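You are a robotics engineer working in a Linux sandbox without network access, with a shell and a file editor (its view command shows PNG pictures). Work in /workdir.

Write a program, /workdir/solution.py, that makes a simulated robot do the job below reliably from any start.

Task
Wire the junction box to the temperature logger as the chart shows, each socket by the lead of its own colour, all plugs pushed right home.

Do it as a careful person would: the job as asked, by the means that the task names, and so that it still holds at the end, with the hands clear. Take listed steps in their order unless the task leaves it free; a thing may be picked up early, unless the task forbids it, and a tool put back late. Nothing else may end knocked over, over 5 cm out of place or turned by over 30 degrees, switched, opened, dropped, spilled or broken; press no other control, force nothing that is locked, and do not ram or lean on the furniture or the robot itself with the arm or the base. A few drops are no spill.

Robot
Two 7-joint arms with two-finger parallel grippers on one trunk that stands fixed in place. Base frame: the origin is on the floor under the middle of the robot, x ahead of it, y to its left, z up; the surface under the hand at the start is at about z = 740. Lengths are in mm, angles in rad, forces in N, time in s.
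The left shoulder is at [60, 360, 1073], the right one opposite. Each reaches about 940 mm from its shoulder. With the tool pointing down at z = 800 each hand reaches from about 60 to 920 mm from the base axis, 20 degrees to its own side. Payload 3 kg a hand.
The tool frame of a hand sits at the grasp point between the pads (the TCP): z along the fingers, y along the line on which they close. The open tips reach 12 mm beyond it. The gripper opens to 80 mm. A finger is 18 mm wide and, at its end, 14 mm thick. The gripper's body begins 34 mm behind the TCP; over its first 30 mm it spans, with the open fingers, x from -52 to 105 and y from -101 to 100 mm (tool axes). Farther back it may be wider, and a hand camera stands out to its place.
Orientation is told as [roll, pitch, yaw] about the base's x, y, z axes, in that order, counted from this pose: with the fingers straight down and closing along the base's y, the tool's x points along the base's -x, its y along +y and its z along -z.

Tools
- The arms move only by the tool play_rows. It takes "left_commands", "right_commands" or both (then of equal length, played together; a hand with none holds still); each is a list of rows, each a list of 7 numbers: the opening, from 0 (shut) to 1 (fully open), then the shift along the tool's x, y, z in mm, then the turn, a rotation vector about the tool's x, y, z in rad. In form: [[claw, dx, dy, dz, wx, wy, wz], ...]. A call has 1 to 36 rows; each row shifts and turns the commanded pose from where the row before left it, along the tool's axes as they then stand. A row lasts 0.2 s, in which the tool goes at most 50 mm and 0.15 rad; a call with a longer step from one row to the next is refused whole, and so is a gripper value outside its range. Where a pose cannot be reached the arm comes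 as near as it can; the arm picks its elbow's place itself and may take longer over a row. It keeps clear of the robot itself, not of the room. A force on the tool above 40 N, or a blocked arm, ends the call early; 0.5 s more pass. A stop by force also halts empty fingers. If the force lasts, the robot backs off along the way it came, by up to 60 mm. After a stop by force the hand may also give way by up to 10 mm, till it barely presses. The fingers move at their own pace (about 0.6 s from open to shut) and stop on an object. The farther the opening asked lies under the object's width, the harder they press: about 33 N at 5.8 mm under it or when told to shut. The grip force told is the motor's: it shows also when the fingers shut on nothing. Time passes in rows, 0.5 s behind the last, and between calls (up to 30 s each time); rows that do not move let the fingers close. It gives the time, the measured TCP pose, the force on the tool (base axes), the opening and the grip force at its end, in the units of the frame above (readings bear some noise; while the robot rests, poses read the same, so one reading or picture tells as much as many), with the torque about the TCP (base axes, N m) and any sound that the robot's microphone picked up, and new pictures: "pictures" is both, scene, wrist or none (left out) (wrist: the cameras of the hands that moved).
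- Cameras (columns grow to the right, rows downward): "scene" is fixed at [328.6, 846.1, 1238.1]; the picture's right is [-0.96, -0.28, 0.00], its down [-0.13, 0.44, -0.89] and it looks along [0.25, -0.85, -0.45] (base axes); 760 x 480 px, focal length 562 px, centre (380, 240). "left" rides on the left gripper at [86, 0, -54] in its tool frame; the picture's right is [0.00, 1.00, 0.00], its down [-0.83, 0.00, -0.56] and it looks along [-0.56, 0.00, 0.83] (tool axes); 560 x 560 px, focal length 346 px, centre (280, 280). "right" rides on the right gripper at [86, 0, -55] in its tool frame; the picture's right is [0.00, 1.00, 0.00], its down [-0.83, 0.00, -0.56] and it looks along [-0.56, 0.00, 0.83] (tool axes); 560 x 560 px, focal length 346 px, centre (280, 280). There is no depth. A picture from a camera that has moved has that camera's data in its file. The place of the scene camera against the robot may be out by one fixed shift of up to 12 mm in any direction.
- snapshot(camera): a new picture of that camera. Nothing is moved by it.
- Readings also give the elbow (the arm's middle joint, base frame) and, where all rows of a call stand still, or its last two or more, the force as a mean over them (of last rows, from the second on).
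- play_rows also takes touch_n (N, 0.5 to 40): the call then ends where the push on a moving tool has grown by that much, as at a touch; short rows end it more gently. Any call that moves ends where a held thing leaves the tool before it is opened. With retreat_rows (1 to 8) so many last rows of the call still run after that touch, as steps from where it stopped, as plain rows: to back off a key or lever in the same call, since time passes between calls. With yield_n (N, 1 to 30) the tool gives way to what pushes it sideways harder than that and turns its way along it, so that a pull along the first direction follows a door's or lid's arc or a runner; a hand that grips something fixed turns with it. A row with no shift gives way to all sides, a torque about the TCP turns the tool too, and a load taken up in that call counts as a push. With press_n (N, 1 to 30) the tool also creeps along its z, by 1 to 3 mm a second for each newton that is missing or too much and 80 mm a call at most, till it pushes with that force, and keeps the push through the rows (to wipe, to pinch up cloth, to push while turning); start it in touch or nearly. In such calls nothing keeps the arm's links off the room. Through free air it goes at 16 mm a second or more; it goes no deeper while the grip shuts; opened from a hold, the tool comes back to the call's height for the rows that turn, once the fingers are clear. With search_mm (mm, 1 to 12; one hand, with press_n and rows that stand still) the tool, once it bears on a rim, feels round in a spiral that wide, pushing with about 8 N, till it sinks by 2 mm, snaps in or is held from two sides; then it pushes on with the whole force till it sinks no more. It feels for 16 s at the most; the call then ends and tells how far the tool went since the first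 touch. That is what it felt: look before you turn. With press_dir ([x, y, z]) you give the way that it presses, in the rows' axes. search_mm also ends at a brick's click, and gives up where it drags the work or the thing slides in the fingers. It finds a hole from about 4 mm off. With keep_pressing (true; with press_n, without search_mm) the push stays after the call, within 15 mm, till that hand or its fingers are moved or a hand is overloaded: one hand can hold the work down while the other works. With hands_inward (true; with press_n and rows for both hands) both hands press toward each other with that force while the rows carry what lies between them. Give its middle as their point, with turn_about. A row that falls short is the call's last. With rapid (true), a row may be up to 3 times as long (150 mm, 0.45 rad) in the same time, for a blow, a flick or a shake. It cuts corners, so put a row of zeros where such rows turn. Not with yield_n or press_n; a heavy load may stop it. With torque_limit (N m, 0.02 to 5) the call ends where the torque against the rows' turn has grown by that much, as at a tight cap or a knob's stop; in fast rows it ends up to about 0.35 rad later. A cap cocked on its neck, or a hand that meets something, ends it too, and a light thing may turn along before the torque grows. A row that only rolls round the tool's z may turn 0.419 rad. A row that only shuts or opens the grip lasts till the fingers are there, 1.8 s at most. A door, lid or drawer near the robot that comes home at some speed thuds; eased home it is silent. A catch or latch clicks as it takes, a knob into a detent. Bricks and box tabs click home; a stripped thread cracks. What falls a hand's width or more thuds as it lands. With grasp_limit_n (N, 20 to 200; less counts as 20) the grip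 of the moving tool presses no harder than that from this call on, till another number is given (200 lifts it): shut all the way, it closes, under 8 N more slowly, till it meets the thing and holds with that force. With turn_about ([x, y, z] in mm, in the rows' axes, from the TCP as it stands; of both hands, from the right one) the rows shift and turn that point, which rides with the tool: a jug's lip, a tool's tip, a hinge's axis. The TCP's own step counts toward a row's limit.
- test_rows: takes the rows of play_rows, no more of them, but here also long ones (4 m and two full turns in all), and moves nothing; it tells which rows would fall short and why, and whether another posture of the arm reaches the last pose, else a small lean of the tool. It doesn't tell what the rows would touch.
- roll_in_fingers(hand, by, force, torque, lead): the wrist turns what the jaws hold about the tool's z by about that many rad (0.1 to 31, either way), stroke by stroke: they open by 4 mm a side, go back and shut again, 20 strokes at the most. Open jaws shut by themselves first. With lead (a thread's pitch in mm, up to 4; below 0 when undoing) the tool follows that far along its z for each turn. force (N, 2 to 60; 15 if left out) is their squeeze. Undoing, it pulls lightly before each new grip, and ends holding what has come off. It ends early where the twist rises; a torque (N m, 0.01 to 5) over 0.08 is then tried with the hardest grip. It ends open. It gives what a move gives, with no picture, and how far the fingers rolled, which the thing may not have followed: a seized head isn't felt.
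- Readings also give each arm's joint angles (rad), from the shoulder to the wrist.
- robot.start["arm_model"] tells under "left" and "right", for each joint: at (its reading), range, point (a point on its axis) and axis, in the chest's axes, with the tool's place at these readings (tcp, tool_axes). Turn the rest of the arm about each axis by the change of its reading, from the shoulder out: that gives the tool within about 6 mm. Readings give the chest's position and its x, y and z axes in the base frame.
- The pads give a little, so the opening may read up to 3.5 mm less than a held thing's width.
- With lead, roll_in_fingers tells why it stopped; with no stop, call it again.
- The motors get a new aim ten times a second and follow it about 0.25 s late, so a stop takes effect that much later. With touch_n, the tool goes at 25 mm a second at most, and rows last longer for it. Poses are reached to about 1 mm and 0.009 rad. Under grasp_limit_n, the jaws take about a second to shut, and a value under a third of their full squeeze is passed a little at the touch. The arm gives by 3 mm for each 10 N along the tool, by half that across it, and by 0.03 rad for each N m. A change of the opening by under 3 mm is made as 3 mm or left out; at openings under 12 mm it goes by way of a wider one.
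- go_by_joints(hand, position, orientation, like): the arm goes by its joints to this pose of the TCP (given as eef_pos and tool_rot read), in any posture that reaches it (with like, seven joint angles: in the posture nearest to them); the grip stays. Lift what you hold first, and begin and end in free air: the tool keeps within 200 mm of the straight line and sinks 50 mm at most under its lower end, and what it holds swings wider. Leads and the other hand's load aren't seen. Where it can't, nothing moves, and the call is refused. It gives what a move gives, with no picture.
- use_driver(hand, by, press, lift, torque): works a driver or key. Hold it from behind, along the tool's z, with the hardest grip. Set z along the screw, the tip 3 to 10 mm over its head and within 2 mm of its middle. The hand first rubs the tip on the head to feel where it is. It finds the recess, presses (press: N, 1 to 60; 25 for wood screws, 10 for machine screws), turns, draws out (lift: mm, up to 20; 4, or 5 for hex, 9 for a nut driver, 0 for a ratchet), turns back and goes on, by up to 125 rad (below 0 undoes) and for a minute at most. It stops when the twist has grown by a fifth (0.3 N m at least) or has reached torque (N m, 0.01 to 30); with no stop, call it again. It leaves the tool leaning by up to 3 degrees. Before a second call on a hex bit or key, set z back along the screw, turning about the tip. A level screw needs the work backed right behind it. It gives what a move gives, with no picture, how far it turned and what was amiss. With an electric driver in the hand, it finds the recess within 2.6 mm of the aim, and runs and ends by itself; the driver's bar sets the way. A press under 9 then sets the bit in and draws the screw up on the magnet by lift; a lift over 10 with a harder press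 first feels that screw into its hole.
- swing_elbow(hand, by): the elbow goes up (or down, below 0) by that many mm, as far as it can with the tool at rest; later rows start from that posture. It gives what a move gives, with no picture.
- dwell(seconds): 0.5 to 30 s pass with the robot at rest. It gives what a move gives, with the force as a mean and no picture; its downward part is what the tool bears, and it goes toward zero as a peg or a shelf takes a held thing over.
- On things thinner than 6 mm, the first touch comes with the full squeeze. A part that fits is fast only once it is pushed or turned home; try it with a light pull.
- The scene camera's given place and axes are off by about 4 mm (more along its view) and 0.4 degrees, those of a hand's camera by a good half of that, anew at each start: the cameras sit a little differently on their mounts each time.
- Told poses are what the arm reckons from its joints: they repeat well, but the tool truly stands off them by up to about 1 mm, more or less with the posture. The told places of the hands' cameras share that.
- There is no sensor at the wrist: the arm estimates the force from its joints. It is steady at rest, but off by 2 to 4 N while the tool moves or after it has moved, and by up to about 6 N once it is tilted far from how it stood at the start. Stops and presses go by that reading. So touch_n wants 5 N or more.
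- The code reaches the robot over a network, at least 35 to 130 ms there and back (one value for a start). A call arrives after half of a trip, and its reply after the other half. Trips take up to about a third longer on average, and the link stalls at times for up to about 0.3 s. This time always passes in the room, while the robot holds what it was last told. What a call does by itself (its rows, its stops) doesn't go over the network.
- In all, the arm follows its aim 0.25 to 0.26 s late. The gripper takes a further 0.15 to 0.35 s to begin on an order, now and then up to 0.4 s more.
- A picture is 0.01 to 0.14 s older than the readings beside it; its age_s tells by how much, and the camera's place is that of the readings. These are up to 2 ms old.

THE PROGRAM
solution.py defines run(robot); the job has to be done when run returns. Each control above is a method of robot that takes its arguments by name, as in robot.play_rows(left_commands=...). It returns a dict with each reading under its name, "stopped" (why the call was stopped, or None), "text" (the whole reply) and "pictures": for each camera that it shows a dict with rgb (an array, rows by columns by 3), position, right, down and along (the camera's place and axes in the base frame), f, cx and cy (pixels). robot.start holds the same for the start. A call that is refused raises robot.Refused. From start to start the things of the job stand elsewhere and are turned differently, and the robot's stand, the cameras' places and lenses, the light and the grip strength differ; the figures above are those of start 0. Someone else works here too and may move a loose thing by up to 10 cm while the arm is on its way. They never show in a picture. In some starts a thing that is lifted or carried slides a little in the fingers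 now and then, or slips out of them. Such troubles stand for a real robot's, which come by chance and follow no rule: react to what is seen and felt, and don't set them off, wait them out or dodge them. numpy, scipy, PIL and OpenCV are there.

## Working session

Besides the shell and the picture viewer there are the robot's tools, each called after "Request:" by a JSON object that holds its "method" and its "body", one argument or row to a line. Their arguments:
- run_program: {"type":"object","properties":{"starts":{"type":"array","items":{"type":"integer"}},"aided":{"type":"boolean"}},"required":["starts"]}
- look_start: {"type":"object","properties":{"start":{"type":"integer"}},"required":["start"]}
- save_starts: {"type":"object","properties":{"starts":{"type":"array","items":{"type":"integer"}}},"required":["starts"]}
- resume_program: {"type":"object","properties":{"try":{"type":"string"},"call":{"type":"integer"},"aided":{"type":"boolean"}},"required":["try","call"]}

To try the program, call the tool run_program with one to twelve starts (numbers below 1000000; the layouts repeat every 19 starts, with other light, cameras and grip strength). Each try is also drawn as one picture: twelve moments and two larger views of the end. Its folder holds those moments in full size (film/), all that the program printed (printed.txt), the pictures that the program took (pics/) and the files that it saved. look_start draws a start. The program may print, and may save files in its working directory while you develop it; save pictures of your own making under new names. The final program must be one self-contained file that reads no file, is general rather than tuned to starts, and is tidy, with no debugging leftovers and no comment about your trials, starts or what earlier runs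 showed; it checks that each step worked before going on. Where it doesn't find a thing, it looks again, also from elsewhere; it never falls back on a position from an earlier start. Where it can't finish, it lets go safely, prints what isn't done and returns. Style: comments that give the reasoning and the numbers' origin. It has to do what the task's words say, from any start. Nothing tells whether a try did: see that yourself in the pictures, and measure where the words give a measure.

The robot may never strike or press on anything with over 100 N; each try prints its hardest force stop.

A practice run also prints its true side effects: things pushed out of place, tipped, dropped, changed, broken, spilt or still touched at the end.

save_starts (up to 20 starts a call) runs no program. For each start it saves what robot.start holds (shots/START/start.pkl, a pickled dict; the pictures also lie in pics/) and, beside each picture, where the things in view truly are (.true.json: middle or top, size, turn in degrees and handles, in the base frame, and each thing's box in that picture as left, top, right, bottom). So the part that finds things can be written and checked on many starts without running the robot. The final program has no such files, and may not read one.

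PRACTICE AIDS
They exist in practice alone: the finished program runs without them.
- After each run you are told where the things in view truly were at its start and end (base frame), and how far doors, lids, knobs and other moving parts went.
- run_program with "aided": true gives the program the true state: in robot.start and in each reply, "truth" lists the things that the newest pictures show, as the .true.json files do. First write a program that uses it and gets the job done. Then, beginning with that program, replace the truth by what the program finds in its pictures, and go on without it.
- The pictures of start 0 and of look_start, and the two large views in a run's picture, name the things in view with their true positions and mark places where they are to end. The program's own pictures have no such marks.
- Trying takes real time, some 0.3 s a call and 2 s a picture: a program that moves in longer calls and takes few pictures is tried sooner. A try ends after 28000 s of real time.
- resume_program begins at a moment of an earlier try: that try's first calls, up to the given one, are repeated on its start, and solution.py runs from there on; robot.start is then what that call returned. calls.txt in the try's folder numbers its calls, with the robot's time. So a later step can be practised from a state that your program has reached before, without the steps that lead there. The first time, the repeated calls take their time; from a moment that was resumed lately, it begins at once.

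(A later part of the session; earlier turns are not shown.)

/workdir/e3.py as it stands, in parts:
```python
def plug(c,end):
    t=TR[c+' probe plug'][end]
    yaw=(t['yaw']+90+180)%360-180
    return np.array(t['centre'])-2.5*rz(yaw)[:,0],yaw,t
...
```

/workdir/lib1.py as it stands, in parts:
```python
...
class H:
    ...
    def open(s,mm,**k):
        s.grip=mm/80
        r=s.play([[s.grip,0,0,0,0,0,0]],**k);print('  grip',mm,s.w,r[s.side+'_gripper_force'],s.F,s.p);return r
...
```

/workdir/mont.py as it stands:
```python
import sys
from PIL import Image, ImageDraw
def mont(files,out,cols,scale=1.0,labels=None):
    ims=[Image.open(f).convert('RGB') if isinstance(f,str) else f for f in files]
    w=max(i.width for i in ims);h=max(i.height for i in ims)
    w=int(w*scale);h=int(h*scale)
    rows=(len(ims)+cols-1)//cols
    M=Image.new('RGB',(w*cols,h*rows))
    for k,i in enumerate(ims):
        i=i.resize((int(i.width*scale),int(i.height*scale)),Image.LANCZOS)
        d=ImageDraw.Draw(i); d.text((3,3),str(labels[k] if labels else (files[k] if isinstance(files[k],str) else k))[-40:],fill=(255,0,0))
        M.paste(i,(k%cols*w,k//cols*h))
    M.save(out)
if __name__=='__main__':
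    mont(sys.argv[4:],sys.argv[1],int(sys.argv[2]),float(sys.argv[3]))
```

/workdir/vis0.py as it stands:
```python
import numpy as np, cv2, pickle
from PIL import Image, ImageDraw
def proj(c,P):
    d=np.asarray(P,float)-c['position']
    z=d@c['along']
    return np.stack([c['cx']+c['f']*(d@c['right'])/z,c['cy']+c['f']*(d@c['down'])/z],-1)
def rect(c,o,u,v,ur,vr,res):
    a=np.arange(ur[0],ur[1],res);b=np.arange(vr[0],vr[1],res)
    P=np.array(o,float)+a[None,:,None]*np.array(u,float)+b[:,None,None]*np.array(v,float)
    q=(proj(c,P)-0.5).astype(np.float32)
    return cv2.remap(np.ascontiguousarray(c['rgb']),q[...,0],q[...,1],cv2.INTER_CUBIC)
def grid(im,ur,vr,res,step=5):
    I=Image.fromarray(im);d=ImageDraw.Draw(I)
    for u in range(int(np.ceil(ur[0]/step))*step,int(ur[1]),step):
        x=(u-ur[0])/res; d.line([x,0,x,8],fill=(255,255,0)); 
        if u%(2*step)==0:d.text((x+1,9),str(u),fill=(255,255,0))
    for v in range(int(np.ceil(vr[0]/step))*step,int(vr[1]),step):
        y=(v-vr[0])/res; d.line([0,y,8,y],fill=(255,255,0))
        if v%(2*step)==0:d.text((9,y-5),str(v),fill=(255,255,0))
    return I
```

View /workdir/v/a.png

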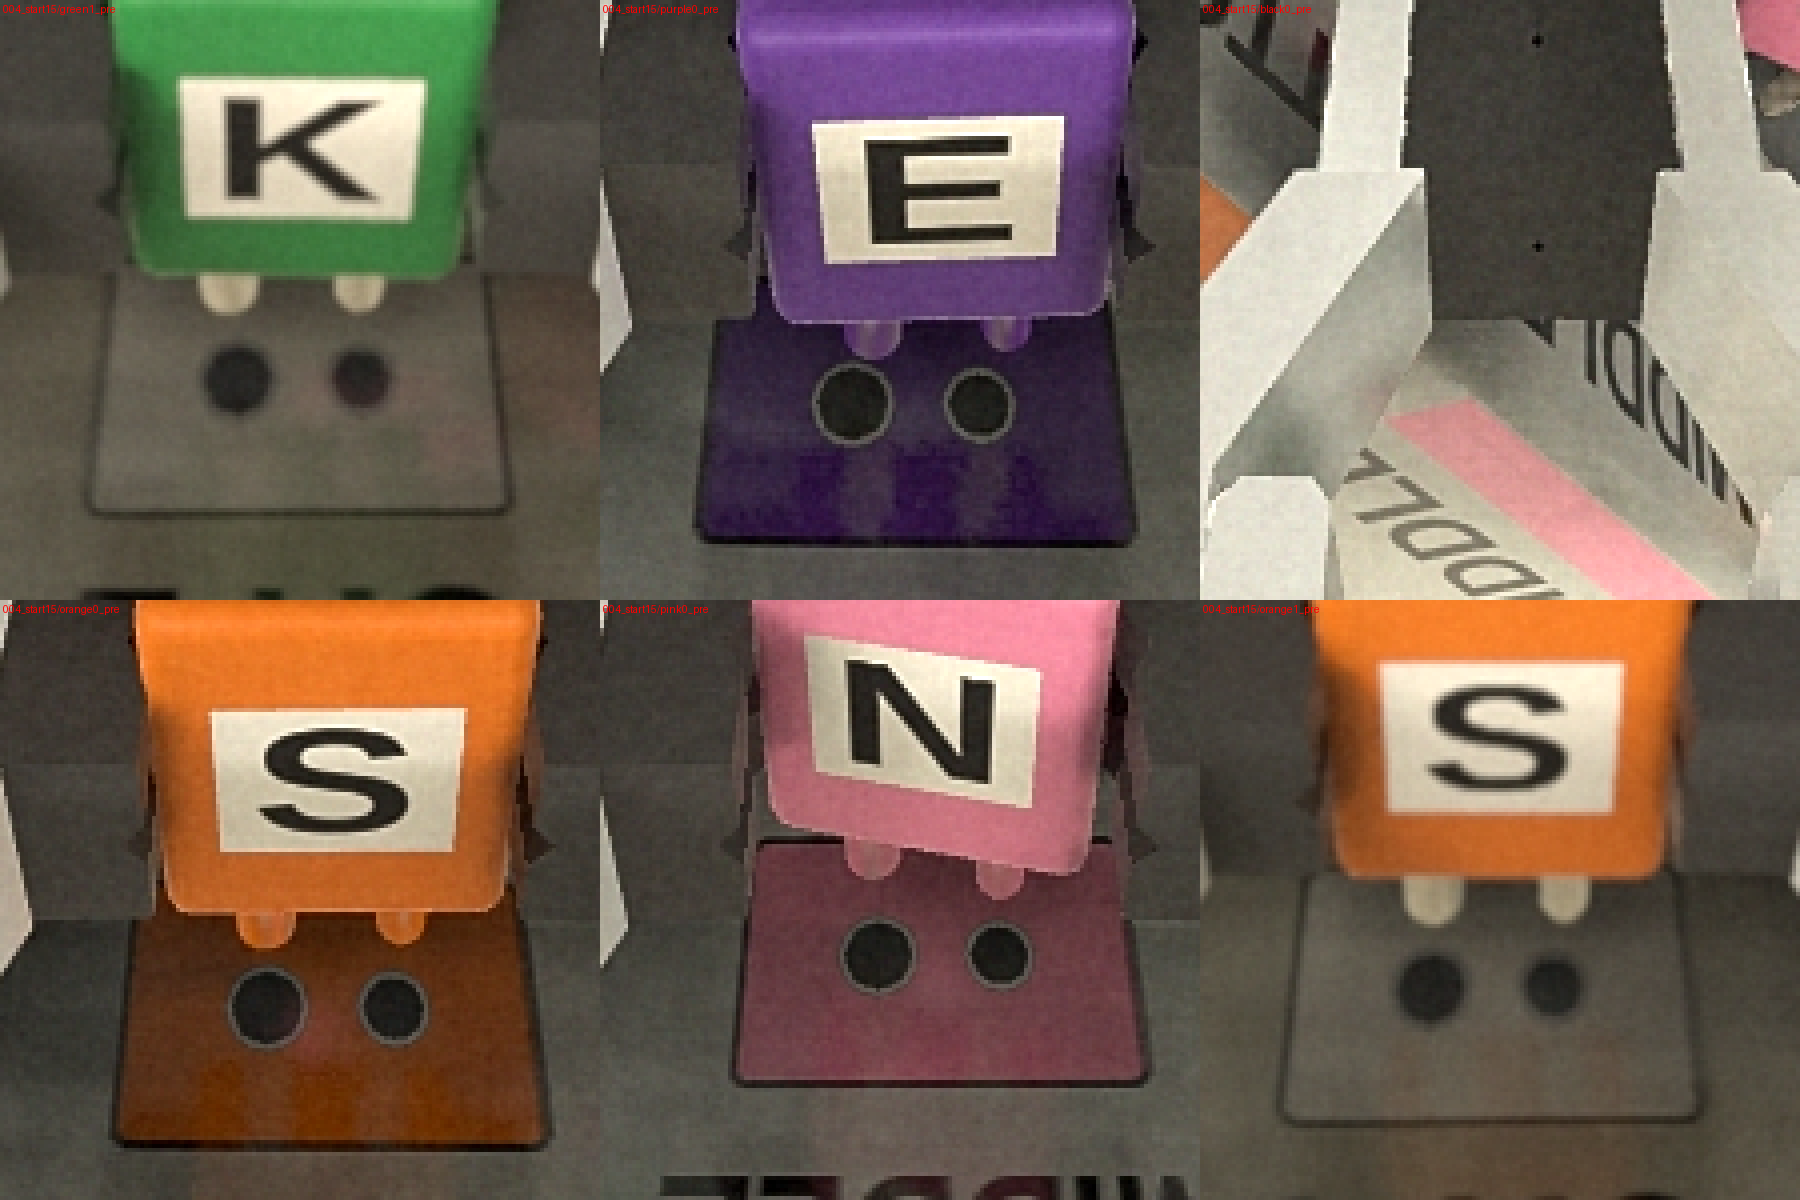

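```bash
cd /workdir; python3 - <<'EOF'
import pickle,numpy as np,cv2,glob,colorsys
from vis0 import *
np.set_printoptions(precision=2,suppress=True,linewidth=220)
s=pickle.load(open('/workdir/shots/9/start.pkl','rb'));print(s['arm_model']['right']['range'],s['arm_model']['right']['axis'][6])
print({k:(v if k!='rgb' else v.shape) for k,v in s['pictures']['left'].items()})
rows={}
for f in sorted(glob.glob('runs/005_start*/survey_*.pkl')):
    c=pickle.load(open(f,'rb'))
    im=c['rgb'].astype(float)
    out=[]
    mat=np.median(im[20:280,150:410].reshape(-1,3),0)
    for t in c['truth']:
        if 'plug' in t['name']:
            p=np.array(t['centre']);y=np.radians(t['yaw']+90);u=np.array([np.cos(y),np.sin(y),0]);v=np.array([-u[1],u[0],0])
            p=p-2.5*u;p[2]=763
            q=proj(c,p)
            if not(20<q[0]<540 and 10<q[1]<380):continue
            a=rect(c,p,u,v,(-15,15),(-11,11),1.0).astype(float)
            col=np.median(np.r_[a[:,:3].reshape(-1,3),a[:,-3:].reshape(-1,3)],0)
            w=np.percentile(a[4:-4,8:-8].reshape(-1,3),80,axis=0)
            rows.setdefault(t['name'].split()[0],[]).append(np.r_[col/mat,w/mat])
    print(f[5:],mat,(im>=254).mean().round(3))
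for k,v in rows.items():
    v=np.array(v);print(k,len(v),'\n',v.min(0),'\n',np.median(v,0),'\n',v.max(0))
    hs=np.array([colorsys.rgb_to_hsv(*x[:3]) for x in v]);hs[:,0]*=360;print('  hsv',hs.min(0),hs.max(0))
print(c['truth'][1])
EOF
python3 mont.py v/a.png 6 0.5 $(python3 - <<'EOF'
import pickle,glob
from PIL import Image
for f in sorted(glob.glob('/workdir/runs/005_start*/survey_*.pkl')):
    n='/workdir/v/'+f.split('/')[-2][4:]+f.split('_')[-1][:1]+'.png';Image.fromarray(pickle.load(open(f,'rb'))['rgb']).save(n);print(n)
EOF
)
```

```text
[[-2.86234, 2.86234], [-1.72788, 1.72788], [-2.86234, 2.86234], [0.10472, 3.03687], [-2.86234, 2.86234], [-0.57596, 3.12414], [-3.64774, 2.07694]] [-0.0004, -0.0003, -1.0]
{'position': array([ 510.9,  263.9, 1094.8]), 'right': array([ 0.,  1., -0.]), 'down': array([0.83, 0.  , 0.56]), 'along': array([ 0.56, -0.  , -0.83]), 'f': 345.6, 'cx': 280.0, 'cy': 280.0, 'age_s': 0.023, 'rgb': (560, 560, 3)}
005_start0/survey_left.pkl [158. 151. 140.] 0.034
005_start0/survey_right.pkl [150. 147. 143.] 0.005
005_start1/survey_left.pkl [104. 107. 105.] 0.0
005_start1/survey_right.pkl [131. 133. 141.] 0.0
005_start10/survey_left.pkl [160. 145. 127.] 0.021
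005_start10/survey_right.pkl [118. 116. 113.] 0.0
005_start11/survey_left.pkl [129. 130. 125.] 0.001
005_start11/survey_right.pkl [162. 151. 144.] 0.016
005_start12/survey_left.pkl [124. 121. 117.] 0.0
005_start12/survey_right.pkl [156. 143. 140.] 0.007
005_start2/survey_left.pkl [117. 111. 105.] 0.0
005_start2/survey_right.pkl [157. 151. 153.] 0.003
005_start3/survey_left.pkl [106. 117. 124.] 0.0
005_start3/survey_right.pkl [113. 119. 126.] 0.0
005_start5/survey_left.pkl [119. 112. 100.] 0.0
005_start5/survey_right.pkl [120. 119. 115.] 0.0
005_start6/survey_left.pkl [105. 107. 103.] 0.0
005_start6/survey_right.pkl [133. 135. 137.] 0.0
005_start7/survey_left.pkl [113. 112. 113.] 0.001
005_start7/survey_right.pkl [134. 135. 139.] 0.0
005_start8/survey_left.pkl [107. 107. 104.] 0.0
005_start8/survey_right.pkl [175. 166. 161.] 0.032
005_start9/survey_left.pkl [112. 118. 119.] 0.001
005_start9/survey_right.pkl [156. 156. 157.] 0.008
green 24 
 [0.38 0.72 0.43 1.43 1.44 1.35] 
 [0.44 0.96 0.55 1.69 1.7  1.65] 
 [0.53 1.11 0.61 1.96 1.97 1.92]
  hsv [127.82   0.32   0.72] [138.73   0.58   1.11]
pink 24 
 [1.02 0.66 0.73 1.36 1.33 1.25] 
 [1.46 0.92 1.06 1.62 1.61 1.53] 
 [1.75 1.06 1.28 1.97 1.83 1.82]
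  hsv [337.37   0.32   1.02] [348.76   0.41   1.75]
orange 24 
 [1.1  0.75 0.38 1.46 1.54 1.56] 
 [1.71 1.03 0.45 1.85 1.8  1.78] 
 [2.04 1.12 0.61 2.18 2.12 2.09]
  hsv [22.47  0.56  1.1 ] [34.56  0.79  2.04]
purple 24 
 [0.71 0.55 0.77 1.46 1.54 1.58] 
 [0.87 0.57 1.17 1.83 1.79 1.78] 
 [1.01 0.79 1.4  2.17 2.09 2.1 ]
  hsv [254.58   0.24   0.77] [284.27   0.56   1.4 ]
black 24 
 [0.34 0.33 0.32 1.46 1.49 1.39] 
 [0.4  0.39 0.39 1.67 1.67 1.67] 
 [0.78 0.81 0.79 2.23 2.16 2.14]
  hsv [12.83  0.01  0.34] [357.27   0.1    0.81]
{'name': 'green probe plug', 'centre': [588.0, 346.0, 756.0], 'size': [25.0, 13.0, 58.0], 'yaw': 0.0, 'tilt': 90, 'foot_top_z': [750.0, 763.0]}
```

View /workdir/v/a.png

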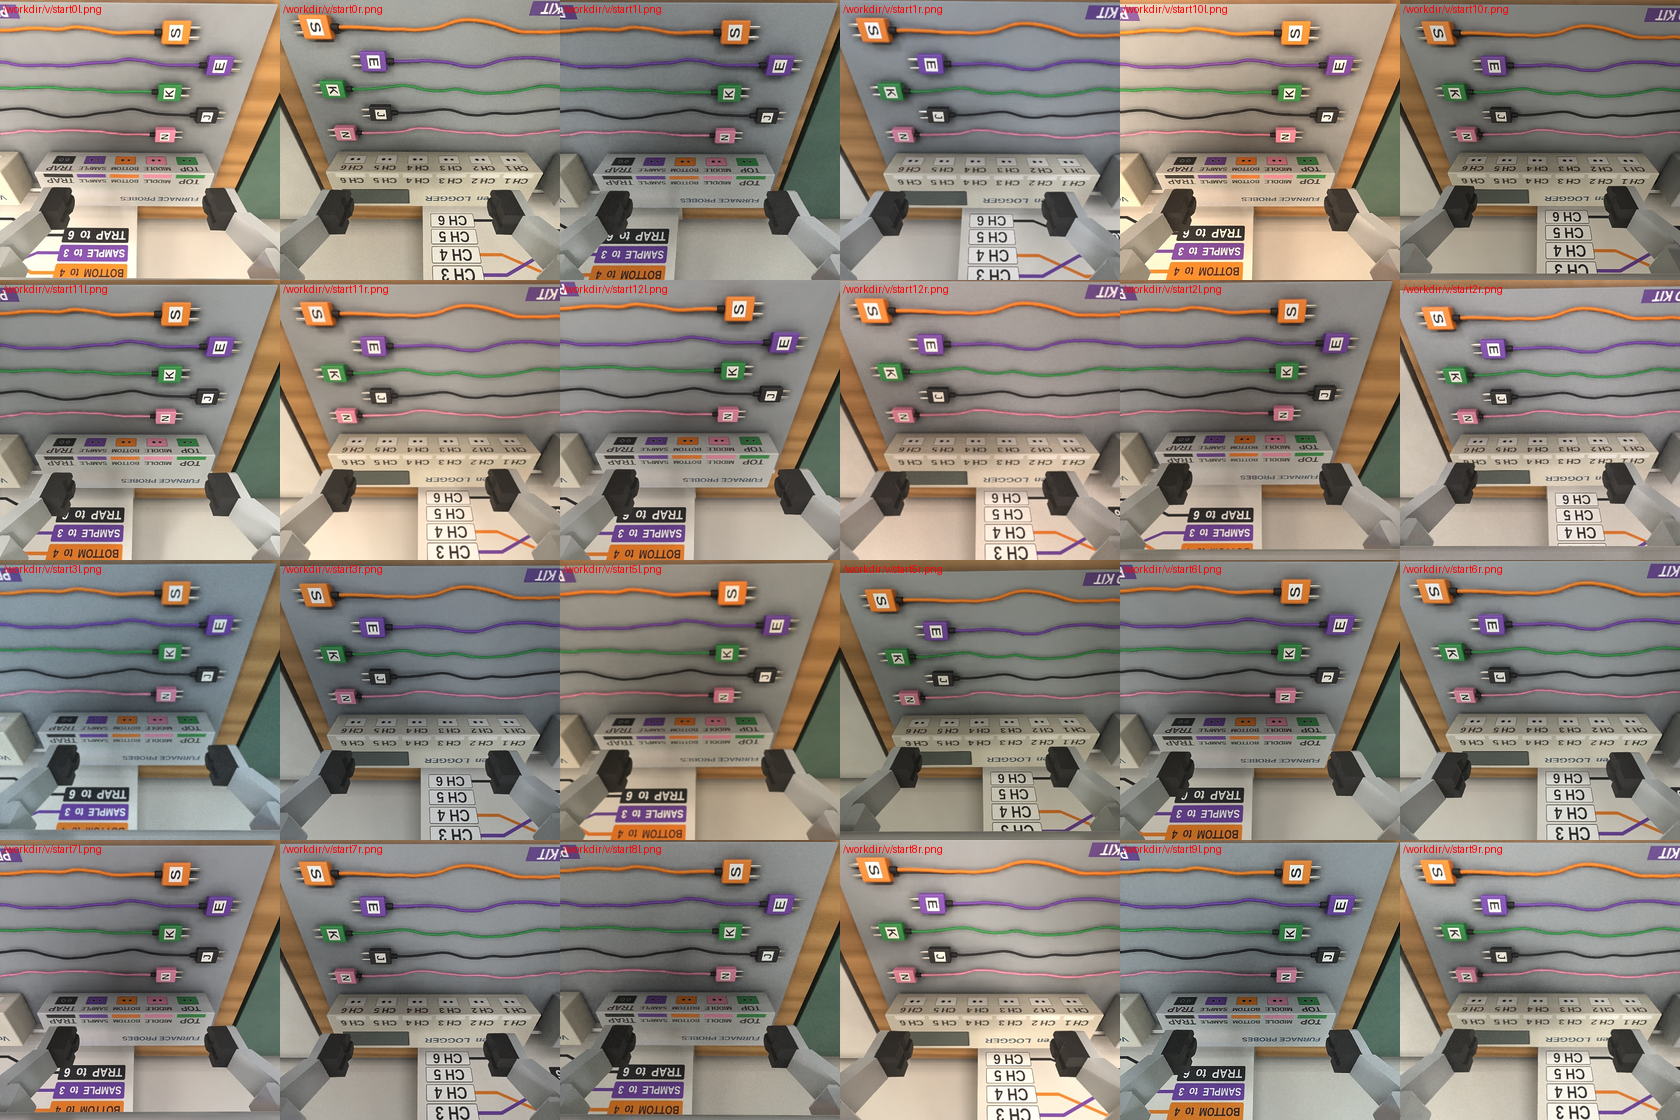

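```bash
mkdir -p /workdir/src; cd /workdir/src; cat > a_head.py <<'EOF'
"""Wire the junction box to the temperature logger as the chart shows.

The hands' cameras find the two rows of sockets, read the chart and find the plugs.
Each plug is gripped by its sides, lined up with its socket from pictures that show
both at once, pushed in till it snaps, and checked in a picture afterwards.

Lengths are in mm, forces in N and angles in degrees, all in the base frame.
"""
from collections import namedtuple

import cv2
import numpy as np
from scipy.optimize import least_squares
from scipy.spatial.transform import Rotation

# ---- The kit, as measured in close pictures and by touch ----
MAT_Z = 750.0                        # top of the mat on which everything lies
BOX_TOP = MAT_Z + 58
SOCKET_Z = MAT_Z + 25
PITCH = 55.0                         # from one socket to the next
HOLES = ((5.55, 2.6), (-5.55, 3.0))  # (place to the left, radius) of a socket's holes
RING = 0.45                          # width of the pale ring round a hole
CHANNELS = 6
# A plug's frame sits in the middle of its label: x toward the pins, z out of the label.
LABEL = 8.0                          # half the side of the square label
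NOSE, FLANK, THICK = 16.75, 12.5, 13.0   # body: half length, half width, thickness
PIN = 15.0                           # the pins stand out in front of the body
RELIEF = 10.0                        # the black sleeve behind it
LEAD = 550.0                         # cord between the two sleeves
LYING_Z = MAT_Z + THICK              # height of the label on the mat
SEATED_Z = SOCKET_Z + THICK / 2      # and in a socket
# Hue ranges once the mat is balanced to grey; the fifth lead is black.
HUES = {'green': (100, 170), 'pink': (318, 368), 'orange': (10, 48), 'purple': (240, 305)}
COLOURS = (*HUES, 'black')

UP = np.array([0.0, 0.0, 1.0])


def turn(axis, degrees):
    return Rotation.from_euler(axis, degrees, degrees=True).as_matrix()


def heading(yaw):
    return np.array([np.cos(np.radians(yaw)), np.sin(np.radians(yaw)), 0.0])


def wrap(degrees):
    return (degrees + 180) % 360 - 180


def apart(a, b):
    """Distance between two points as seen from above."""
    return float(np.hypot(a[0] - b[0], a[1] - b[1]))


def at_height(point, z):
    return np.array([point[0], point[1], z], float)


def lattice(xs, ys, zs):
    return np.stack(np.meshgrid(xs, ys, zs, indexing='ij'), -1).reshape(-1, 3).astype(float)


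def peaks(score, floor, spacing):
    """Indices of the local maxima above floor, best first."""
    top = cv2.dilate(score, np.ones((spacing, spacing), np.uint8))
    found = np.argwhere((score >= top) & (score > floor))
    return sorted(map(tuple, found), key=lambda index: -score[index])


EOF
cat > b_vis.py <<'EOF'
# ---------------------------------------------------------------- pictures

class Picture:
    """One picture with its camera, balanced so that the usual grey in it is (1, 1, 1)."""

    def __init__(self, shot):
        self.eye = np.array(shot['position'], float)
        self.axes = np.array([shot['right'], shot['down'], shot['along']], float)
        self.f = shot['f']
        self.centre = np.array([shot['cx'], shot['cy']]) - 0.5   # pixel centres are whole
        rgb = shot['rgb'].astype(np.float32) + 4                 # keeps logarithms tame
        some = rgb[::4, ::4].reshape(-1, 3)
        grey = some[some.min(1) > 0.7 * some.max(1)]
        cast = np.median(grey / grey[:, 1:2], axis=0)
        self.rgb = (rgb / (cast * np.median(grey[:, 1]))).astype(np.float32)
        # Labels are white on colour, so they stand out best in the weakest channel;
        # holes are black on colour, so they do in the strongest.
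        self.pale, self.bright = self.rgb.min(2), self.rgb.max(2)

    def pixel(self, points):
        local = (np.asarray(points, float) - self.eye) @ self.axes.T
        return self.centre + self.f * local[..., :2] / np.maximum(local[..., 2:], 1e-3)

    def ray(self, pixels):
        flat = (np.asarray(pixels, float) - self.centre) / self.f
        return flat @ self.axes[:2] + self.axes[2]

    def slide(self, point, z):
        """The point at height z that looks as if it were at the given one."""
        return self.eye + (point - self.eye) * (z - self.eye[2]) / (point[2] - self.eye[2])

    def shows(self, points, margin=3):
        pixels = self.pixel(points)
        size = np.array(self.pale.shape[::-1])
        return np.all((pixels >= margin) & (pixels < size - margin), axis=-1)

    def sample(self, image, points):
        """Values of image where a 2-D array of points appears."""
        return read_at(image, self.pixel(points))

    def ground(self, z, around=None, half=(200, 360)):
        """A level 1 mm grid at height z; by default round the middle of the view."""
        if around is None:
            around = self.slide(self.eye + self.axes[2], z)
        xs, ys = (np.arange(-h, h + 1) + c for h, c in zip(half, around))
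        return lattice(xs, ys, [z]).reshape(len(xs), len(ys), 3)


def read_at(image, pixels):
    pixels = np.clip(pixels, -1e4, 1e4).astype(np.float32)
    return cv2.remap(image, pixels[..., 0], pixels[..., 1], cv2.INTER_LINEAR,
                     borderMode=cv2.BORDER_REPLICATE)


def colour_masks(rgb, dark):
    """Where each lead's colour shows. Black is what is dull and no brighter than dark."""
    hsv = cv2.cvtColor(np.ascontiguousarray(rgb, np.float32), cv2.COLOR_RGB2HSV)
    vivid = hsv[..., 1] > 0.22       # pink, the palest, reads 0.32 and more; greys under 0.15
    masks = {name: vivid & ((hsv[..., 0] - low) % 360 < high - low)
             for name, (low, high) in HUES.items()}
    masks['black'] = (hsv[..., 2] < dark) & (hsv[..., 1] < 0.3)
    return masks


def main_colour(rgb, dark):
    """The colour of most of these pixels, or None."""
    shares = {name: mask.mean() for name, mask in colour_masks(rgb, dark).items()}
    name = max(shares, key=shares.get)
    return name if shares[name] > 0.6 else None


# ---------------------------------------------------------------- plugs

class Plug(namedtuple('Plug', 'colour place axes')):
    @property
    def yaw(self):
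        return float(np.degrees(np.arctan2(self.axes[1, 0], self.axes[0, 0])))

    def point(self, local):
        return self.place + np.asarray(local, float) @ self.axes.T

    @property
    def tail(self):
        return self.point([-NOSE - RELIEF, 0, -THICK / 2])


def fit_label(picture, place, axes, loose_mm, loose_deg):
    """Fit the label's four edges. The guess counts as far as the two looseness figures say.

    Returns the label's place and axes and the share of its rim that was found.
    """
    sides = np.array([[1, 0, 0], [0, 1, 0], [-1, 0, 0], [0, -1, 0]], float)
    steps = np.linspace(-0.8, 0.8, 11) * LABEL
    outward = np.repeat(sides, len(steps), axis=0)
    along = np.cross(UP, outward)
    rim = LABEL * outward + np.tile(steps, 4)[:, None] * along
    loose = np.r_[np.broadcast_to(loose_mm, 3), np.radians(np.broadcast_to(loose_deg, 3))]

    def pose(change):
        return place + change[:3], axes @ Rotation.from_rotvec(change[3:]).as_matrix()

    def pixels(change, local):
        origin, frame = pose(change)
        return picture.pixel(origin + local @ frame.T)

    change = np.zeros(6)
    for reach_mm in (2.5, 1.5, 0.8):
        start = pixels(change, rim)
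        tangent = pixels(change, rim + along) - start
        normal = tangent[:, ::-1] * [1, -1] / np.linalg.norm(tangent, axis=1)[:, None]
        per_mm = np.sum((pixels(change, rim + outward) - start) * normal, axis=1)
        normal *= np.sign(per_mm)[:, None]
        reach = max(1.5, reach_mm * np.abs(per_mm).mean())
        offsets = np.arange(-reach, reach + 0.01, 0.25)
        line = start[:, None] + offsets[None, :, None] * normal[:, None]
        inner, outer = (read_at(picture.pale, line + side * normal[:, None]) for side in (-1, 1))
        fall = np.maximum(inner - outer, 0)
        # The letter has edges of the same sense; the label's is the outermost strong one.
        strong = fall >= 0.6 * fall.max(1, keepdims=True)
        crest = strong[:, 1:-1] & (fall[:, 1:-1] >= fall[:, :-2]) & (fall[:, 1:-1] > fall[:, 2:])
        last = len(offsets) - 2 - np.argmax(crest[:, ::-1], axis=1)
        each = np.arange(len(rim))
        near = np.abs(offsets[None] - offsets[last][:, None]) <= 1.5
        weight = near * np.maximum(fall - 0.7 * fall[each, last][:, None], 0) + 1e-9
        edge = start + (weight @ offsets / weight.sum(1))[:, None] * normal
        seen = crest.any(1) & (fall[each, last] > 0.1 * inner[each, last])

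        def misses(trial):
            return np.sum((pixels(trial, rim) - edge) * normal, axis=1)

        # An edge point is good to about 0.3 px.
        change = least_squares(lambda trial: np.r_[seen * misses(trial) / 0.3, trial / loose],
                               change, loss='soft_l1', x_scale=[1, 1, 1, 0.05, 0.05, 0.05]).x
    return (*pose(change), float(np.mean(seen & (np.abs(misses(change)) < 0.8))))


def body_colour(picture, place, axes):
    """The colour that frames a label, and the brightness of the label's white."""
    face = place + lattice(np.arange(-7, 8), np.arange(-7, 8), [0]) @ axes.T
    white = np.percentile(picture.sample(picture.bright, face[None]), 85)
    frame = lattice(np.arange(-11, 12), np.arange(-11, 12), [0])
    frame = place + frame[np.abs(frame).max(1) >= 10] @ axes.T
    # The black body is about a quarter as bright as its label, the mat over a half.
    return main_colour(picture.sample(picture.rgb, frame[None]), 0.42 * white), white


def outline_match(picture, plug, white):
    """How well body, sleeve and the start of the cord cover their colours, from -1 up."""
    parts = ((plug.colour, (-NOSE - RELIEF - 7, -NOSE - RELIEF), 1.5, (-8, -5)),
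             (plug.colour, (-NOSE, NOSE), FLANK, (-THICK, 0)),
             ('black', (-NOSE - RELIEF, -NOSE), 3.3, (-9.8, -3.2)),
             (None, (-LABEL - 1, LABEL + 1), LABEL + 1, (0, 0)))
    hulls = [picture.pixel(plug.point(lattice(xs, (-half, half), zs))) for _, xs, half, zs in parts]
    low = np.clip(np.vstack(hulls).min(0), 0, np.array(picture.pale.shape[::-1]) - 2).astype(int)
    high = np.maximum(np.vstack(hulls).max(0).astype(int), low) + 2
    masks = colour_masks(picture.rgb[low[1]:high[1], low[0]:high[0]], 0.36 * white)
    drawn = np.zeros(masks['black'].shape, np.uint8)
    for index, hull in enumerate(hulls):
        cv2.fillConvexPoly(drawn, cv2.convexHull(np.rint(hull - low).astype(np.int32)), index + 1)
    # The small parts tell front from back, so they weigh as much as the body.
    shares = [2 * masks[part[0]][drawn == index + 1].mean() - 1 if np.any(drawn == index + 1) else 0
              for index, part in enumerate(parts[:3])]
    return float(np.dot(shares, (0.2, 0.5, 0.3)))


def find_plugs(picture, z, around=None, half=(200, 360)):
    """Plugs whose labels face up at about height z, each placed as if exactly there."""
    ground = picture.ground(z, around, half)
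    pale = np.log(picture.sample(picture.pale, ground))
    pale = cv2.morphologyEx(pale, cv2.MORPH_CLOSE, np.ones((3, 3), np.uint8))   # fills the letter
    x, y = np.mgrid[-14:15, -14:15]
    angles = range(0, 90, 10)
    scores = []
    for angle in angles:
        steps = []
        for side in range(4):
            out = heading(angle + 90 * side)
            depth, beside = x * out[0] + y * out[1], np.abs(y * out[0] - x * out[1]) < 7
            inner = beside & (depth > 3) & (depth < 7.4)
            outer = beside & (depth > 8.8) & (depth < 12)
            steps.append(cv2.filter2D(pale, -1, inner / inner.sum() - outer / outer.sum()))
        # A cord may cross one side, so the weakest side counts for less than the next.
        steps = np.sort(steps, axis=0)
        scores.append(0.4 * steps[0] + 0.6 * steps[1])
    scores = np.array(scores) * picture.shows(ground, 12)
    plugs = []
    for index in peaks(scores.max(0), 0.2, 21)[:25]:     # pink gives the least, about 0.4
        axes = turn('z', angles[scores[:, index[0], index[1]].argmax()])
        if body_colour(picture, ground[index], axes)[0] is None:
            continue
        place, axes, found = fit_label(picture, ground[index], axes, (10, 10, 10), (1, 1, 15))
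        colour, white = body_colour(picture, place, axes)
        if colour is None or found < 0.6:
            continue
        yaw = Plug(colour, place, axes).yaw
        ways = [Plug(colour, place, turn('z', yaw + 90 * k)) for k in range(4)]
        matches = [outline_match(picture, way, white) for way in ways]
        if max(matches) > 0.25:
            plugs.append(ways[int(np.argmax(matches))])
            DBG.append((colour, place, found, float(scores.max(0)[index]), np.sort(matches)[::-1]))
    return plugs


DBG = []
EOF
cat > ../t1.py <<'EOF'
import pickle,glob,sys,time
exec(open('src/a_head.py').read()+open('src/b_vis.py').read())
np.set_printoptions(precision=2,suppress=True,linewidth=220)
files=sorted(sum([glob.glob(g) for g in sys.argv[1:]],[]))
st={}
for f in files:
    c=pickle.load(open(f,'rb'));pic=Picture(c);DBG.clear();t0=time.time()
    ps=find_plugs(pic,LYING_Z);dt=time.time()-t0
    tr=[]
    for t in c['truth']:
        if 'plug' in t['name']:
            y=t['yaw']+90;p=np.array(t['centre'])-2.5*heading(y);p[2]+=7 if p[2]<758 else 6.5
            tr.append((t['name'].split()[0],p,y))
    used=set()
    for col,p,y in tr:
        m=[i for i,q in enumerate(ps) if q.colour==col and apart(pic.slide(q.place,p[2]),p)<12]
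        px=pic.pixel(p)
        if not m:
            if pic.shows(p,20) and px[1]<365: print(f,'MISS',col,p,px)
            continue
        q=ps[m[0]];used.add(m[0]);d=DBG[m[0]]
        e=np.r_[(pic.slide(q.place,p[2])-p)[:2],q.place[2]-p[2],wrap(q.yaw-y),d[2],d[3],d[4][0],d[4][0]-d[4][1]]
        st.setdefault(col,[]).append(e)
        if abs(e[3])>6 or e[7]<0.15: print(f,'BAD',col,p,px,e)
    for i,q in enumerate(ps):
        if i not in used: print(f,'FALSE',DBG[i],pic.pixel(q.place))
print('dt',dt,'cols dx dy dz dyaw found score match margin')
for k,v in st.items():
    v=np.array(v);print(k,len(v),'\n',v.min(0),'\n',np.median(v,0),'\n',v.max(0))
EOF
cd ..; python3 t1.py 'runs/005_*/survey*.pkl'; python3 -c "
import pickle
c=pickle.load(open('runs/005_start8/chart.pkl','rb'));print([c[k].tolist() for k in ('position','right','down','along','p')])"
```

```text
runs/005_start0/survey_left.pkl MISS pink [654.  334.5 763. ] [331.2  271.31]
runs/005_start0/survey_right.pkl MISS pink [ 651.  -266.5  763. ] [131.82 269.53]
runs/005_start1/survey_left.pkl MISS pink [759.  323.5 763. ] [330.37 272.04]
runs/005_start1/survey_right.pkl MISS pink [ 757.  -277.5  763. ] [129.01 270.66]
runs/005_start10/survey_left.pkl MISS pink [714.  343.5 763. ] [331.36 272.97]
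runs/005_start11/survey_right.pkl MISS pink [ 764.  -157.5  763. ] [130.91 274.38]
runs/005_start12/survey_left.pkl MISS pink [664.  343.5 763. ] [330.34 273.77]
runs/005_start2/survey_left.pkl MISS pink [652.04 312.5  763.  ] [331.38 273.88]
runs/005_start6/survey_left.pkl MISS pink [764.  343.5 763. ] [329.79 272.46]
runs/005_start6/survey_right.pkl MISS pink [ 764.  -257.5  763. ] [130.59 273.22]
runs/005_start8/survey_right.pkl MISS pink [ 764.  -157.5  763. ] [131.57 273.96]
runs/005_start9/survey_left.pkl MISS pink [664.  343.5 763. ] [329.88 271.66]
runs/005_start9/survey_right.pkl MISS pink [ 664.  -257.5  763. ] [130.95 273.79]
dt 0.8689231872558594 cols dx dy dz dyaw found score match margin
green 24 
 [-2.7  -4.7   1.84 -0.78  1.    0.84  0.57  0.57] 
 [ 1.11  0.21  6.91 -0.06  1.    0.96  0.67  0.71] 
 [ 3.93  5.13 13.18  0.22  1.    1.1   0.78  0.87]
orange 24 
 [-3.71 -4.47 -0.79 -0.59  1.    0.9   0.68  0.49] 
 [ 1.28  0.47  5.62 -0.09  1.    1.1   0.75  0.67] 
 [ 3.59  5.22 12.12  0.38  1.    1.28  0.83  0.79]
purple 24 
 [-3.   -6.   -0.94 -0.67  1.    0.73  0.61  0.66] 
 [ 1.    0.55  6.02 -0.15  1.    0.87  0.71  0.76] 
 [ 3.81  4.94 12.44  0.46  1.    1.05  0.75  0.84]
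black 24 
 [-2.89 -5.25  3.32 -0.98  1.    0.92  0.55  0.47] 
 [ 0.7  -0.02  9.18 -0.11  1.    1.09  0.66  0.55] 
 [ 4.25  4.85 15.24  0.34  1.    1.27  0.81  0.67]
pink 11 
 [-2.29 -4.91 -1.13 -0.45  1.    0.26  0.64  0.56] 
 [ 0.5   0.86  3.83 -0.08  1.    0.28  0.69  0.73] 
 [ 4.24  6.03 11.41  0.86  1.    0.33  0.77  0.81]
[[644.9, 173.0, 1015.1], [0.0018, 1.0, 0.0024], [0.4372, -0.0029, 0.8994], [0.8994, -0.0006, -0.4372], [747.7, 174.8, 1010.0]]
```

```bash
cd /workdir; python3 - <<'EOF'
s=open('src/b_vis.py').read()
s=s.replace("""    pale = np.log(picture.sample(picture.pale, ground))
""","""    pale = np.log(picture.sample(picture.pale ** 2 / picture.bright, ground))   # colour counts as dark
""").replace("peaks(scores.max(0), 0.2, 21)[:25]:     # pink gives the least, about 0.4","peaks(scores.max(0), 0.3, 21)[:25]:     # pink gives the least, about 0.6")
open('src/b_vis.py','w').write(s)
EOF
python3 t1.py 'runs/005_*/survey*.pkl';python3 t1.py 'runs/005_*/hover*.pkl' 'runs/005_*/near*.pkl' | tail -40
```

```text
dt 1.009446620941162 cols dx dy dz dyaw found score match margin
green 24 
 [-2.7  -4.7   1.82 -0.78  1.    1.25  0.57  0.57] 
 [ 1.11  0.21  6.91 -0.04  1.    1.45  0.67  0.71] 
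 [ 3.92  5.13 13.18  0.22  1.    1.7   0.78  0.87]
pink 24 
 [-2.38 -4.91 -1.13 -2.52  0.95  0.51  0.62  0.55] 
 [ 0.61 -0.25  4.98 -0.08  1.    0.58  0.69  0.68] 
 [ 4.24  6.03 11.41  0.89  1.    0.69  0.79  0.81]
orange 24 
 [-3.71 -4.47 -0.79 -0.59  1.    1.75  0.68  0.49] 
 [ 1.28  0.47  5.62 -0.09  1.    2.18  0.75  0.67] 
 [ 3.59  5.22 12.12  0.38  1.    2.48  0.83  0.79]
purple 24 
 [-3.   -6.   -0.94 -0.67  1.    1.25  0.61  0.66] 
 [ 1.    0.55  6.02 -0.15  1.    1.46  0.71  0.76] 
 [ 3.81  4.94 12.44  0.46  1.    1.7   0.75  0.84]
black 24 
 [-2.89 -5.25  3.32 -0.98  1.    0.91  0.55  0.47] 
 [ 0.7  -0.02  9.18 -0.11  1.    1.09  0.66  0.55] 
 [ 4.25  4.85 15.24  0.34  1.    1.27  0.81  0.67]
runs/005_start0/near_pink.pkl BAD black [616.  398.5 763. ] [521.4  281.56] [ 2.28 -1.98  0.95 -0.47  1.    1.13  0.8   0.13]
runs/005_start10/near_pink.pkl BAD black [676.  407.5 763. ] [520.74 282.52] [ 0.24 -1.37  0.18  0.05  1.    1.37  0.79  0.13]
runs/005_start11/near_pink.pkl BAD black [726.  507.5 763. ] [519.43 279.66] [4.57 1.42 2.71 0.   1.   1.31 0.8  0.13]
runs/005_start8/near_pink.pkl BAD black [726.  507.5 763. ] [523.18 289.44] [-1.58 -2.42  0.25 -0.01  1.    1.17  0.79  0.11]
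dt 1.092102289199829 cols dx dy dz dyaw found score match margin
orange 24 
 [-7.56 -5.28 -2.38 -0.77  0.91  0.78  0.53  0.3 ] 
 [ 0.08 -0.43  2.86 -0.05  1.    1.55  0.66  0.56] 
 [6.25 6.43 7.89 0.65 1.   1.95 0.72 0.68]
purple 12 
 [-5.62 -2.37 -3.   -0.65  1.    0.49  0.57  0.61] 
 [-1.25 -0.71  3.12 -0.11  1.    0.95  0.62  0.69] 
 [4.91 2.81 5.8  0.26 1.   1.26 0.65 0.74]
black 36 
 [-3.26 -6.   -2.87 -0.59  0.8   0.83  0.64  0.11] 
 [ 0.76  0.01  2.39 -0.16  1.    1.1   0.85  0.53] 
 [4.57 6.63 6.1  0.26 1.   1.37 0.91 0.7 ]
green 48 
 [-6.33 -4.68 -3.53 -4.2   0.75  0.77  0.65  0.35] 
 [ 0.72  0.43  1.01 -0.1   1.    1.58  0.74  0.71] 
 [4.36 4.21 5.34 0.45 1.   1.96 0.82 0.92]
pink 48 
 [-5.14 -4.91 -3.16 -1.61  0.86  0.53  0.63  0.4 ] 
 [ 1.08  0.04  1.45 -0.07  1.    0.68  0.73  0.71] 
 [6.29 4.5  5.65 1.4  1.   0.8  0.78 0.9 ]
```

```bash
cd /workdir; cat > t2.py <<'EOF'
import pickle,glob,sys,time
exec(open('src/a_head.py').read()+open('src/b_vis.py').read())
np.set_printoptions(precision=2,suppress=True,linewidth=220)
def eul(A): return Rotation.from_matrix(A).as_euler('ZYX',degrees=True)[::-1]
res={}
for f in sorted(glob.glob('runs/005_*/hover_black.pkl')+glob.glob('runs/005_*/hover_pink.pkl')+glob.glob('runs/005_*/hover_green.pkl')):
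    c=pickle.load(open(f,'rb'));pic=Picture(c)
    col=f.split('_')[-1][:-4]
    q=[q for q in find_plugs(pic,763,c['p'],(40,40)) if q.colour==col][0]
    base=pic.pale.copy()
    for g in (1,2.2):
        pic.pale=base**g
        p,A,fd=fit_label(pic,q.place,q.axes,10,15)
        res.setdefault((col,g),[]).append(np.r_[p[2]-763,eul(q.axes.T@A)[:2],fd])
for k,v in res.items():
    v=np.array(v);print(k,'dz,roll,pitch mean',v.mean(0),'sd',v.std(0))
for f in sorted(glob.glob('runs/004_*/*_lift.pkl')+glob.glob('runs/004_*/*_pre.pkl')+glob.glob('runs/004_*/*_carry.pkl')+glob.glob('runs/004_*/*_in.pkl')):
    c=pickle.load(open(f,'rb'));pic=Picture(c)
    if c['w']<15:continue
    ps=find_plugs(pic,c['p'][2]+1,c['p'],(14,14))
    if not ps: print(f,'none');continue
    q=ps[0];B=c['R']@np.diag([-1,1,-1])
    p,A,fd=fit_label(pic,q.place,q.axes,10,15)
    print(f[17:].ljust(20),q.colour.ljust(7),B.T@(p-c['p']),eul(B.T@A),round(fd,2),c['w'])
EOF
python3 t2.py
```

```text
('black', 1) dz,roll,pitch mean [ 2.23 -0.07 -0.47  1.  ] sd [2.95 0.41 0.25 0.  ]
('black', 2.2) dz,roll,pitch mean [ 1.58 -0.07 -0.23  1.  ] sd [2.92 0.37 0.22 0.  ]
('green', 1) dz,roll,pitch mean [ 1.67  0.17 -0.28  1.  ] sd [2.   0.38 0.32 0.  ]
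('green', 2.2) dz,roll,pitch mean [ 0.57  0.05 -0.08  1.  ] sd [2.15 0.44 0.3  0.  ]
('pink', 1) dz,roll,pitch mean [ 0.53  0.03 -0.2   1.  ] sd [1.93 0.21 0.15 0.  ]
('pink', 2.2) dz,roll,pitch mean [ 0.25  0.   -0.1   1.  ] sd [1.99 0.23 0.17 0.  ]
black0_lift.pkl      black   [ 0.11  1.06 -0.16] [ 6.62 -0.35  0.26] 1.0 24.7
green1_carry.pkl     green   [0.73 0.01 0.24] [-0.02 -0.38 -1.08] 1.0 24.4
green1_in.pkl        green   [ 0.34 -0.17  0.55] [ 0.36 -1.61 -0.05] 1.0 24.3
green1_lift.pkl      green   [0.76 0.73 0.12] [ 0.16 -0.56 -0.62] 1.0 24.4
green1_pre.pkl       green   [ 0.94 -0.14  0.56] [-0.01 -0.43 -1.15] 1.0 24.4
orange0_carry.pkl    orange  [-0.34  1.03  2.88] [-0.27 -0.67  0.49] 1.0 24.3
orange0_in.pkl       orange  [0.03 1.47 3.19] [-0.06 -0.76  0.13] 1.0 24.3
orange0_lift.pkl     orange  [-2.15  1.78  3.29] [-0.07 -0.47  0.22] 1.0 24.3
orange0_pre.pkl      orange  [0.09 1.18 3.04] [-0.3  -0.69  0.67] 1.0 24.3
orange1_carry.pkl    orange  [ 0.53  0.27 -0.62] [-0.17 -3.51 -0.34] 1.0 24.3
orange1_in.pkl       orange  [ 0.6   0.13 -0.16] [-0.11 -3.44 -0.24] 1.0 24.3
orange1_lift.pkl     orange  [0.18 0.39 0.87] [ 0.01 -0.29  0.17] 1.0 24.3
orange1_pre.pkl      orange  [ 0.63 -0.26 -0.21] [-0.1  -3.51 -0.37] 1.0 24.3
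runs/004_start15/pink0_carry.pkl none
runs/004_start15/pink0_in.pkl none
runs/004_start15/pink0_lift.pkl none
pink0_pre.pkl        pink    [ 1.72  0.39 -2.4 ] [10.74 -0.36  0.69] 1.0 25.0
runs/004_start15/pink1_carry.pkl none
runs/004_start15/pink1_in.pkl none
pink1_lift.pkl       pink    [ 1.58  1.36 -4.91] [-9.93 -0.08  0.31] 1.0 25.0
runs/004_start15/pink1_pre.pkl none
purple0_carry.pkl    purple  [1.65 1.58 2.88] [-0.99 -1.    1.54] 1.0 24.4
purple0_in.pkl       purple  [1.49 1.39 2.82] [-1.18 -1.42  0.07] 1.0 24.2
purple0_lift.pkl     purple  [-0.23  2.04  2.9 ] [-0.71 -0.61  1.35] 1.0 24.4
purple0_pre.pkl      purple  [1.35 1.33 2.85] [-1.03 -1.04  1.63] 1.0 24.4
purple1_carry.pkl    purple  [0.55 0.08 0.29] [-0.39 -0.18 -0.82] 1.0 24.4
purple1_in.pkl       purple  [ 0.51 -0.38  0.39] [ 0.14 -0.95  0.08] 1.0 24.3
purple1_lift.pkl     purple  [0.89 0.58 0.6 ] [-0.23 -0.26 -0.42] 1.0 24.3
purple1_pre.pkl      purple  [0.86 0.06 0.35] [-0.38 -0.19 -0.85] 1.0 24.4
```

```bash
cd /workdir; grep -E "^(green|purple|orange)[01]|mouth|push|relax|END" runs/004_start15/printed.txt | sed -n '/^green1/,$p' | sed -E 's/goal \[[^]]*\] //; s/ +/ /g; s/str [0-9]+ t [0-9.]+//; s/rot \[[^]]*\]//' | cut -c1-170
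```

```text
green1
 mouth right err [-0.58 -0.4 -0.87]  F [-1.2 0.6 0.3] w 24.4  ['stops so far: 9, the hardest at 51 N']
 push5 right err [-4.68 0.15 0.03]  F [-17.2 -4.2 6.4] w 24.4  ['stops so far: 9, the hardest at 51 N']
 push10 right err [-2.28 -0.48 0.13]  F [-10.5 -3.1 2.5] w 24.4  ['stops so far: 9, the hardest at 51 N']
 push14 right err [-4.77 -0.44 0.43]  F [-17.7 -4.9 5.2] w 24.3  ['stops so far: 9, the hardest at 51 N']
 push17 right err [-3.87 -0.53 0.23]  F [-14. -4.1 4.7] w 24.3  ['heard: snap', 'stops so far: 9, the hardest at 51 N']
 push20 right err [-6.77 -0.33 0.33]  F [-25.3 -7.5 8.4] w 24.3  ['stops so far: 9, the hardest at 51 N']
 push23 right err [-9.57 -0.22 0.43]  F [-32.1 -9. 10.3] w 24.3  ['stops so far: 9, the hardest at 51 N']
 relax right err [-0.2 -0.2 -0.3]  F [-3. -1. 1.4] w 24.3  ['stops so far: 9, the hardest at 51 N']
 END {'name': 'green probe plug', 'centre': [708.0, -25.0, 776.0], 'size': [25.0, 13.0, 58.0], 'yaw': -91.0, 'tilt': 91, 'foot_top_z': [769.0, 783.0]} home [709.92 -24.49
green0
purple1
 mouth right err [-0.36 -0.14 0.3 ]  F [ 0. 0.7 -0.6] w 24.4  ['stops so far: 9, the hardest at 51 N']
 push5 right err [-1.06 0.1 0.8 ]  F [-5.4 0.9 2. ] w 24.4  ['stops so far: 9, the hardest at 51 N']
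 push10 right err [-1.65 0.28 0.7 ]  F [-8.1 -0.1 2.7] w 24.4  ['stops so far: 9, the hardest at 51 N']
 push14 right err [-1.85 0.11 0.9 ]  F [-6.8 -1.4 2. ] w 24.4  ['stops so far: 9, the hardest at 51 N']
 push17 right err [-3.45 0.22 0.6 ]  F [-11.7 -2.4 4.4] w 24.4  ['heard: snap', 'stops so far: 9, the hardest at 51 N']
 push20 right err [-6.15 0.12 0.6 ]  F [-21. -4.2 7.2] w 24.3  ['stops so far: 9, the hardest at 51 N']
 push23 right err [-8.74 0.13 0.5 ]  F [-30. -7.6 9.8] w 24.3  ['stops so far: 9, the hardest at 51 N']
 relax right err [-0.1 -0.1 -0.2]  F [-0.6 0.2 -1.7] w 24.3  ['stops so far: 9, the hardest at 51 N']
 END {'name': 'purple probe plug', 'centre': [707.0, -80.0, 776.0], 'size': [25.0, 13.0, 58.0], 'yaw': -92.0, 'tilt': 90, 'foot_top_z': [769.0, 783.0]} home [708. -79.46 
purple0
 mouth left err [2.14 0.64 0.06]  F [-0.6 -1.9 -1.1] w 24.4  ['stops so far: 9, the hardest at 51 N']
 push5 left err [ 1.24 -0.04 0.96]  F [-3.7 -3.2 2.9] w 24.3  ['stops so far: 9, the hardest at 51 N']
 push10 left err [-1.96 -0.05 0.96]  F [-12.1 -2.7 5.5] w 24.3  ['stops so far: 9, the hardest at 51 N']
 push14 left err [-0.36 -0.08 1.06]  F [-10.7 -3.3 5.3] w 24.3  ['heard: snap', 'stops so far: 9, the hardest at 51 N']
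 push17 left err [-3.16 0.07 1.06]  F [-17.7 -1.8 7.5] w 24.2  ['stops so far: 9, the hardest at 51 N']
 push20 left err [-5.96 0.22 1.16]  F [-25.7 -1. 9.8] w 24.2  ['stops so far: 9, the hardest at 51 N']
 push23 left err [-8.86 0.58 1.06]  F [-37.6 0.2 13.6] w 24.2  ['stops so far: 9, the hardest at 51 N']
 relax left err [-0.1 0.1 -0.2]  F [-6.7 -4.4 1.3] w 24.2  ['stops so far: 9, the hardest at 51 N']
 END {'name': 'purple probe plug', 'centre': [714.0, 219.0, 776.0], 'size': [25.0, 13.0, 58.0], 'yaw': -91.0, 'tilt': 91, 'foot_top_z': [769.0, 783.0]} home [716.05 219.0
orange1
 mouth right err [ 0.22 0.3 -0.3 ]  F [-0.1 0.7 -0.7] w 24.3  ['stops so far: 9, the hardest at 51 N']
 push5 right err [-1.08 -0.36 -0.4 ]  F [-4.8 -1.8 -0.3] w 24.3  ['stops so far: 9, the hardest at 51 N']
 push10 right err [-2.57 -0.48 0.1 ]  F [-9.7 -2.7 2. ] w 24.3  ['stops so far: 9, the hardest at 51 N']
 push14 right err [-5.57 -0.24 -0. ]  F [-17.6 -3.4 4.3] w 24.3  ['stops so far: 9, the hardest at 51 N']
 push17 right err [-7.37 -0.24 0.4 ]  F [-22. -3.6 6. ] w 24.3  ['stops so far: 9, the hardest at 51 N']
 push20 right err [-9.17 -0.23 0.1 ]  F [-30.5 -5.5 9.7] w 24.3  ['stops so far: 9, the hardest at 51 N']
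 relax right err [-0.1 -0.1 -0.1]  F [ 0.7 1.6 -2.4] w 24.3  ['stops so far: 9, the hardest at 51 N']
 END {'name': 'orange probe plug', 'centre': [701.0, -134.0, 776.0], 'size': [25.0, 13.0, 58.0], 'yaw': -94.0, 'tilt': 91, 'foot_top_z': [769.0, 783.0]} home [ 706.08 -13
orange0
 mouth left err [ 0.29 -0.5 0.2 ]  F [-2. -2.3 0.5] w 24.3  ['stops so far: 9, the hardest at 51 N']
 push5 left err [-1.51 -0.28 0.7 ]  F [-5.1 -2.3 1.3] w 24.3  ['stops so far: 9, the hardest at 51 N']
 push10 left err [-1.81 -0.29 0.7 ]  F [-8.7 -1.8 1.5] w 24.3  ['stops so far: 9, the hardest at 51 N']
 push14 left err [-4.11 -0.22 1. ]  F [-15.3 -1.1 4.6] w 24.3  ['stops so far: 9, the hardest at 51 N']
 push17 left err [-3.51 -0.17 0.8 ]  F [-13.3 -1.5 4. ] w 24.3  ['heard: snap', 'stops so far: 9, the hardest at 51 N']
 push20 left err [-6.41 -0.02 0.8 ]  F [-20.9 -0.5 6.1] w 24.3  ['stops so far: 9, the hardest at 51 N']
 push23 left err [-9.21 0.13 0.9 ]  F [-31.7 1.1 9. ] w 24.3  ['stops so far: 9, the hardest at 51 N']
 relax left err [-0.1 -0.1 -0.2]  F [-1.4 -1.9 -1.7] w 24.3  ['stops so far: 9, the hardest at 51 N']
 END {'name': 'orange probe plug', 'centre': [716.0, 274.0, 776.0], 'size': [25.0, 13.0, 58.0], 'yaw': -91.0, 'tilt': 90, 'foot_top_z': [769.0, 783.0]} home [717.01 274.0
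```

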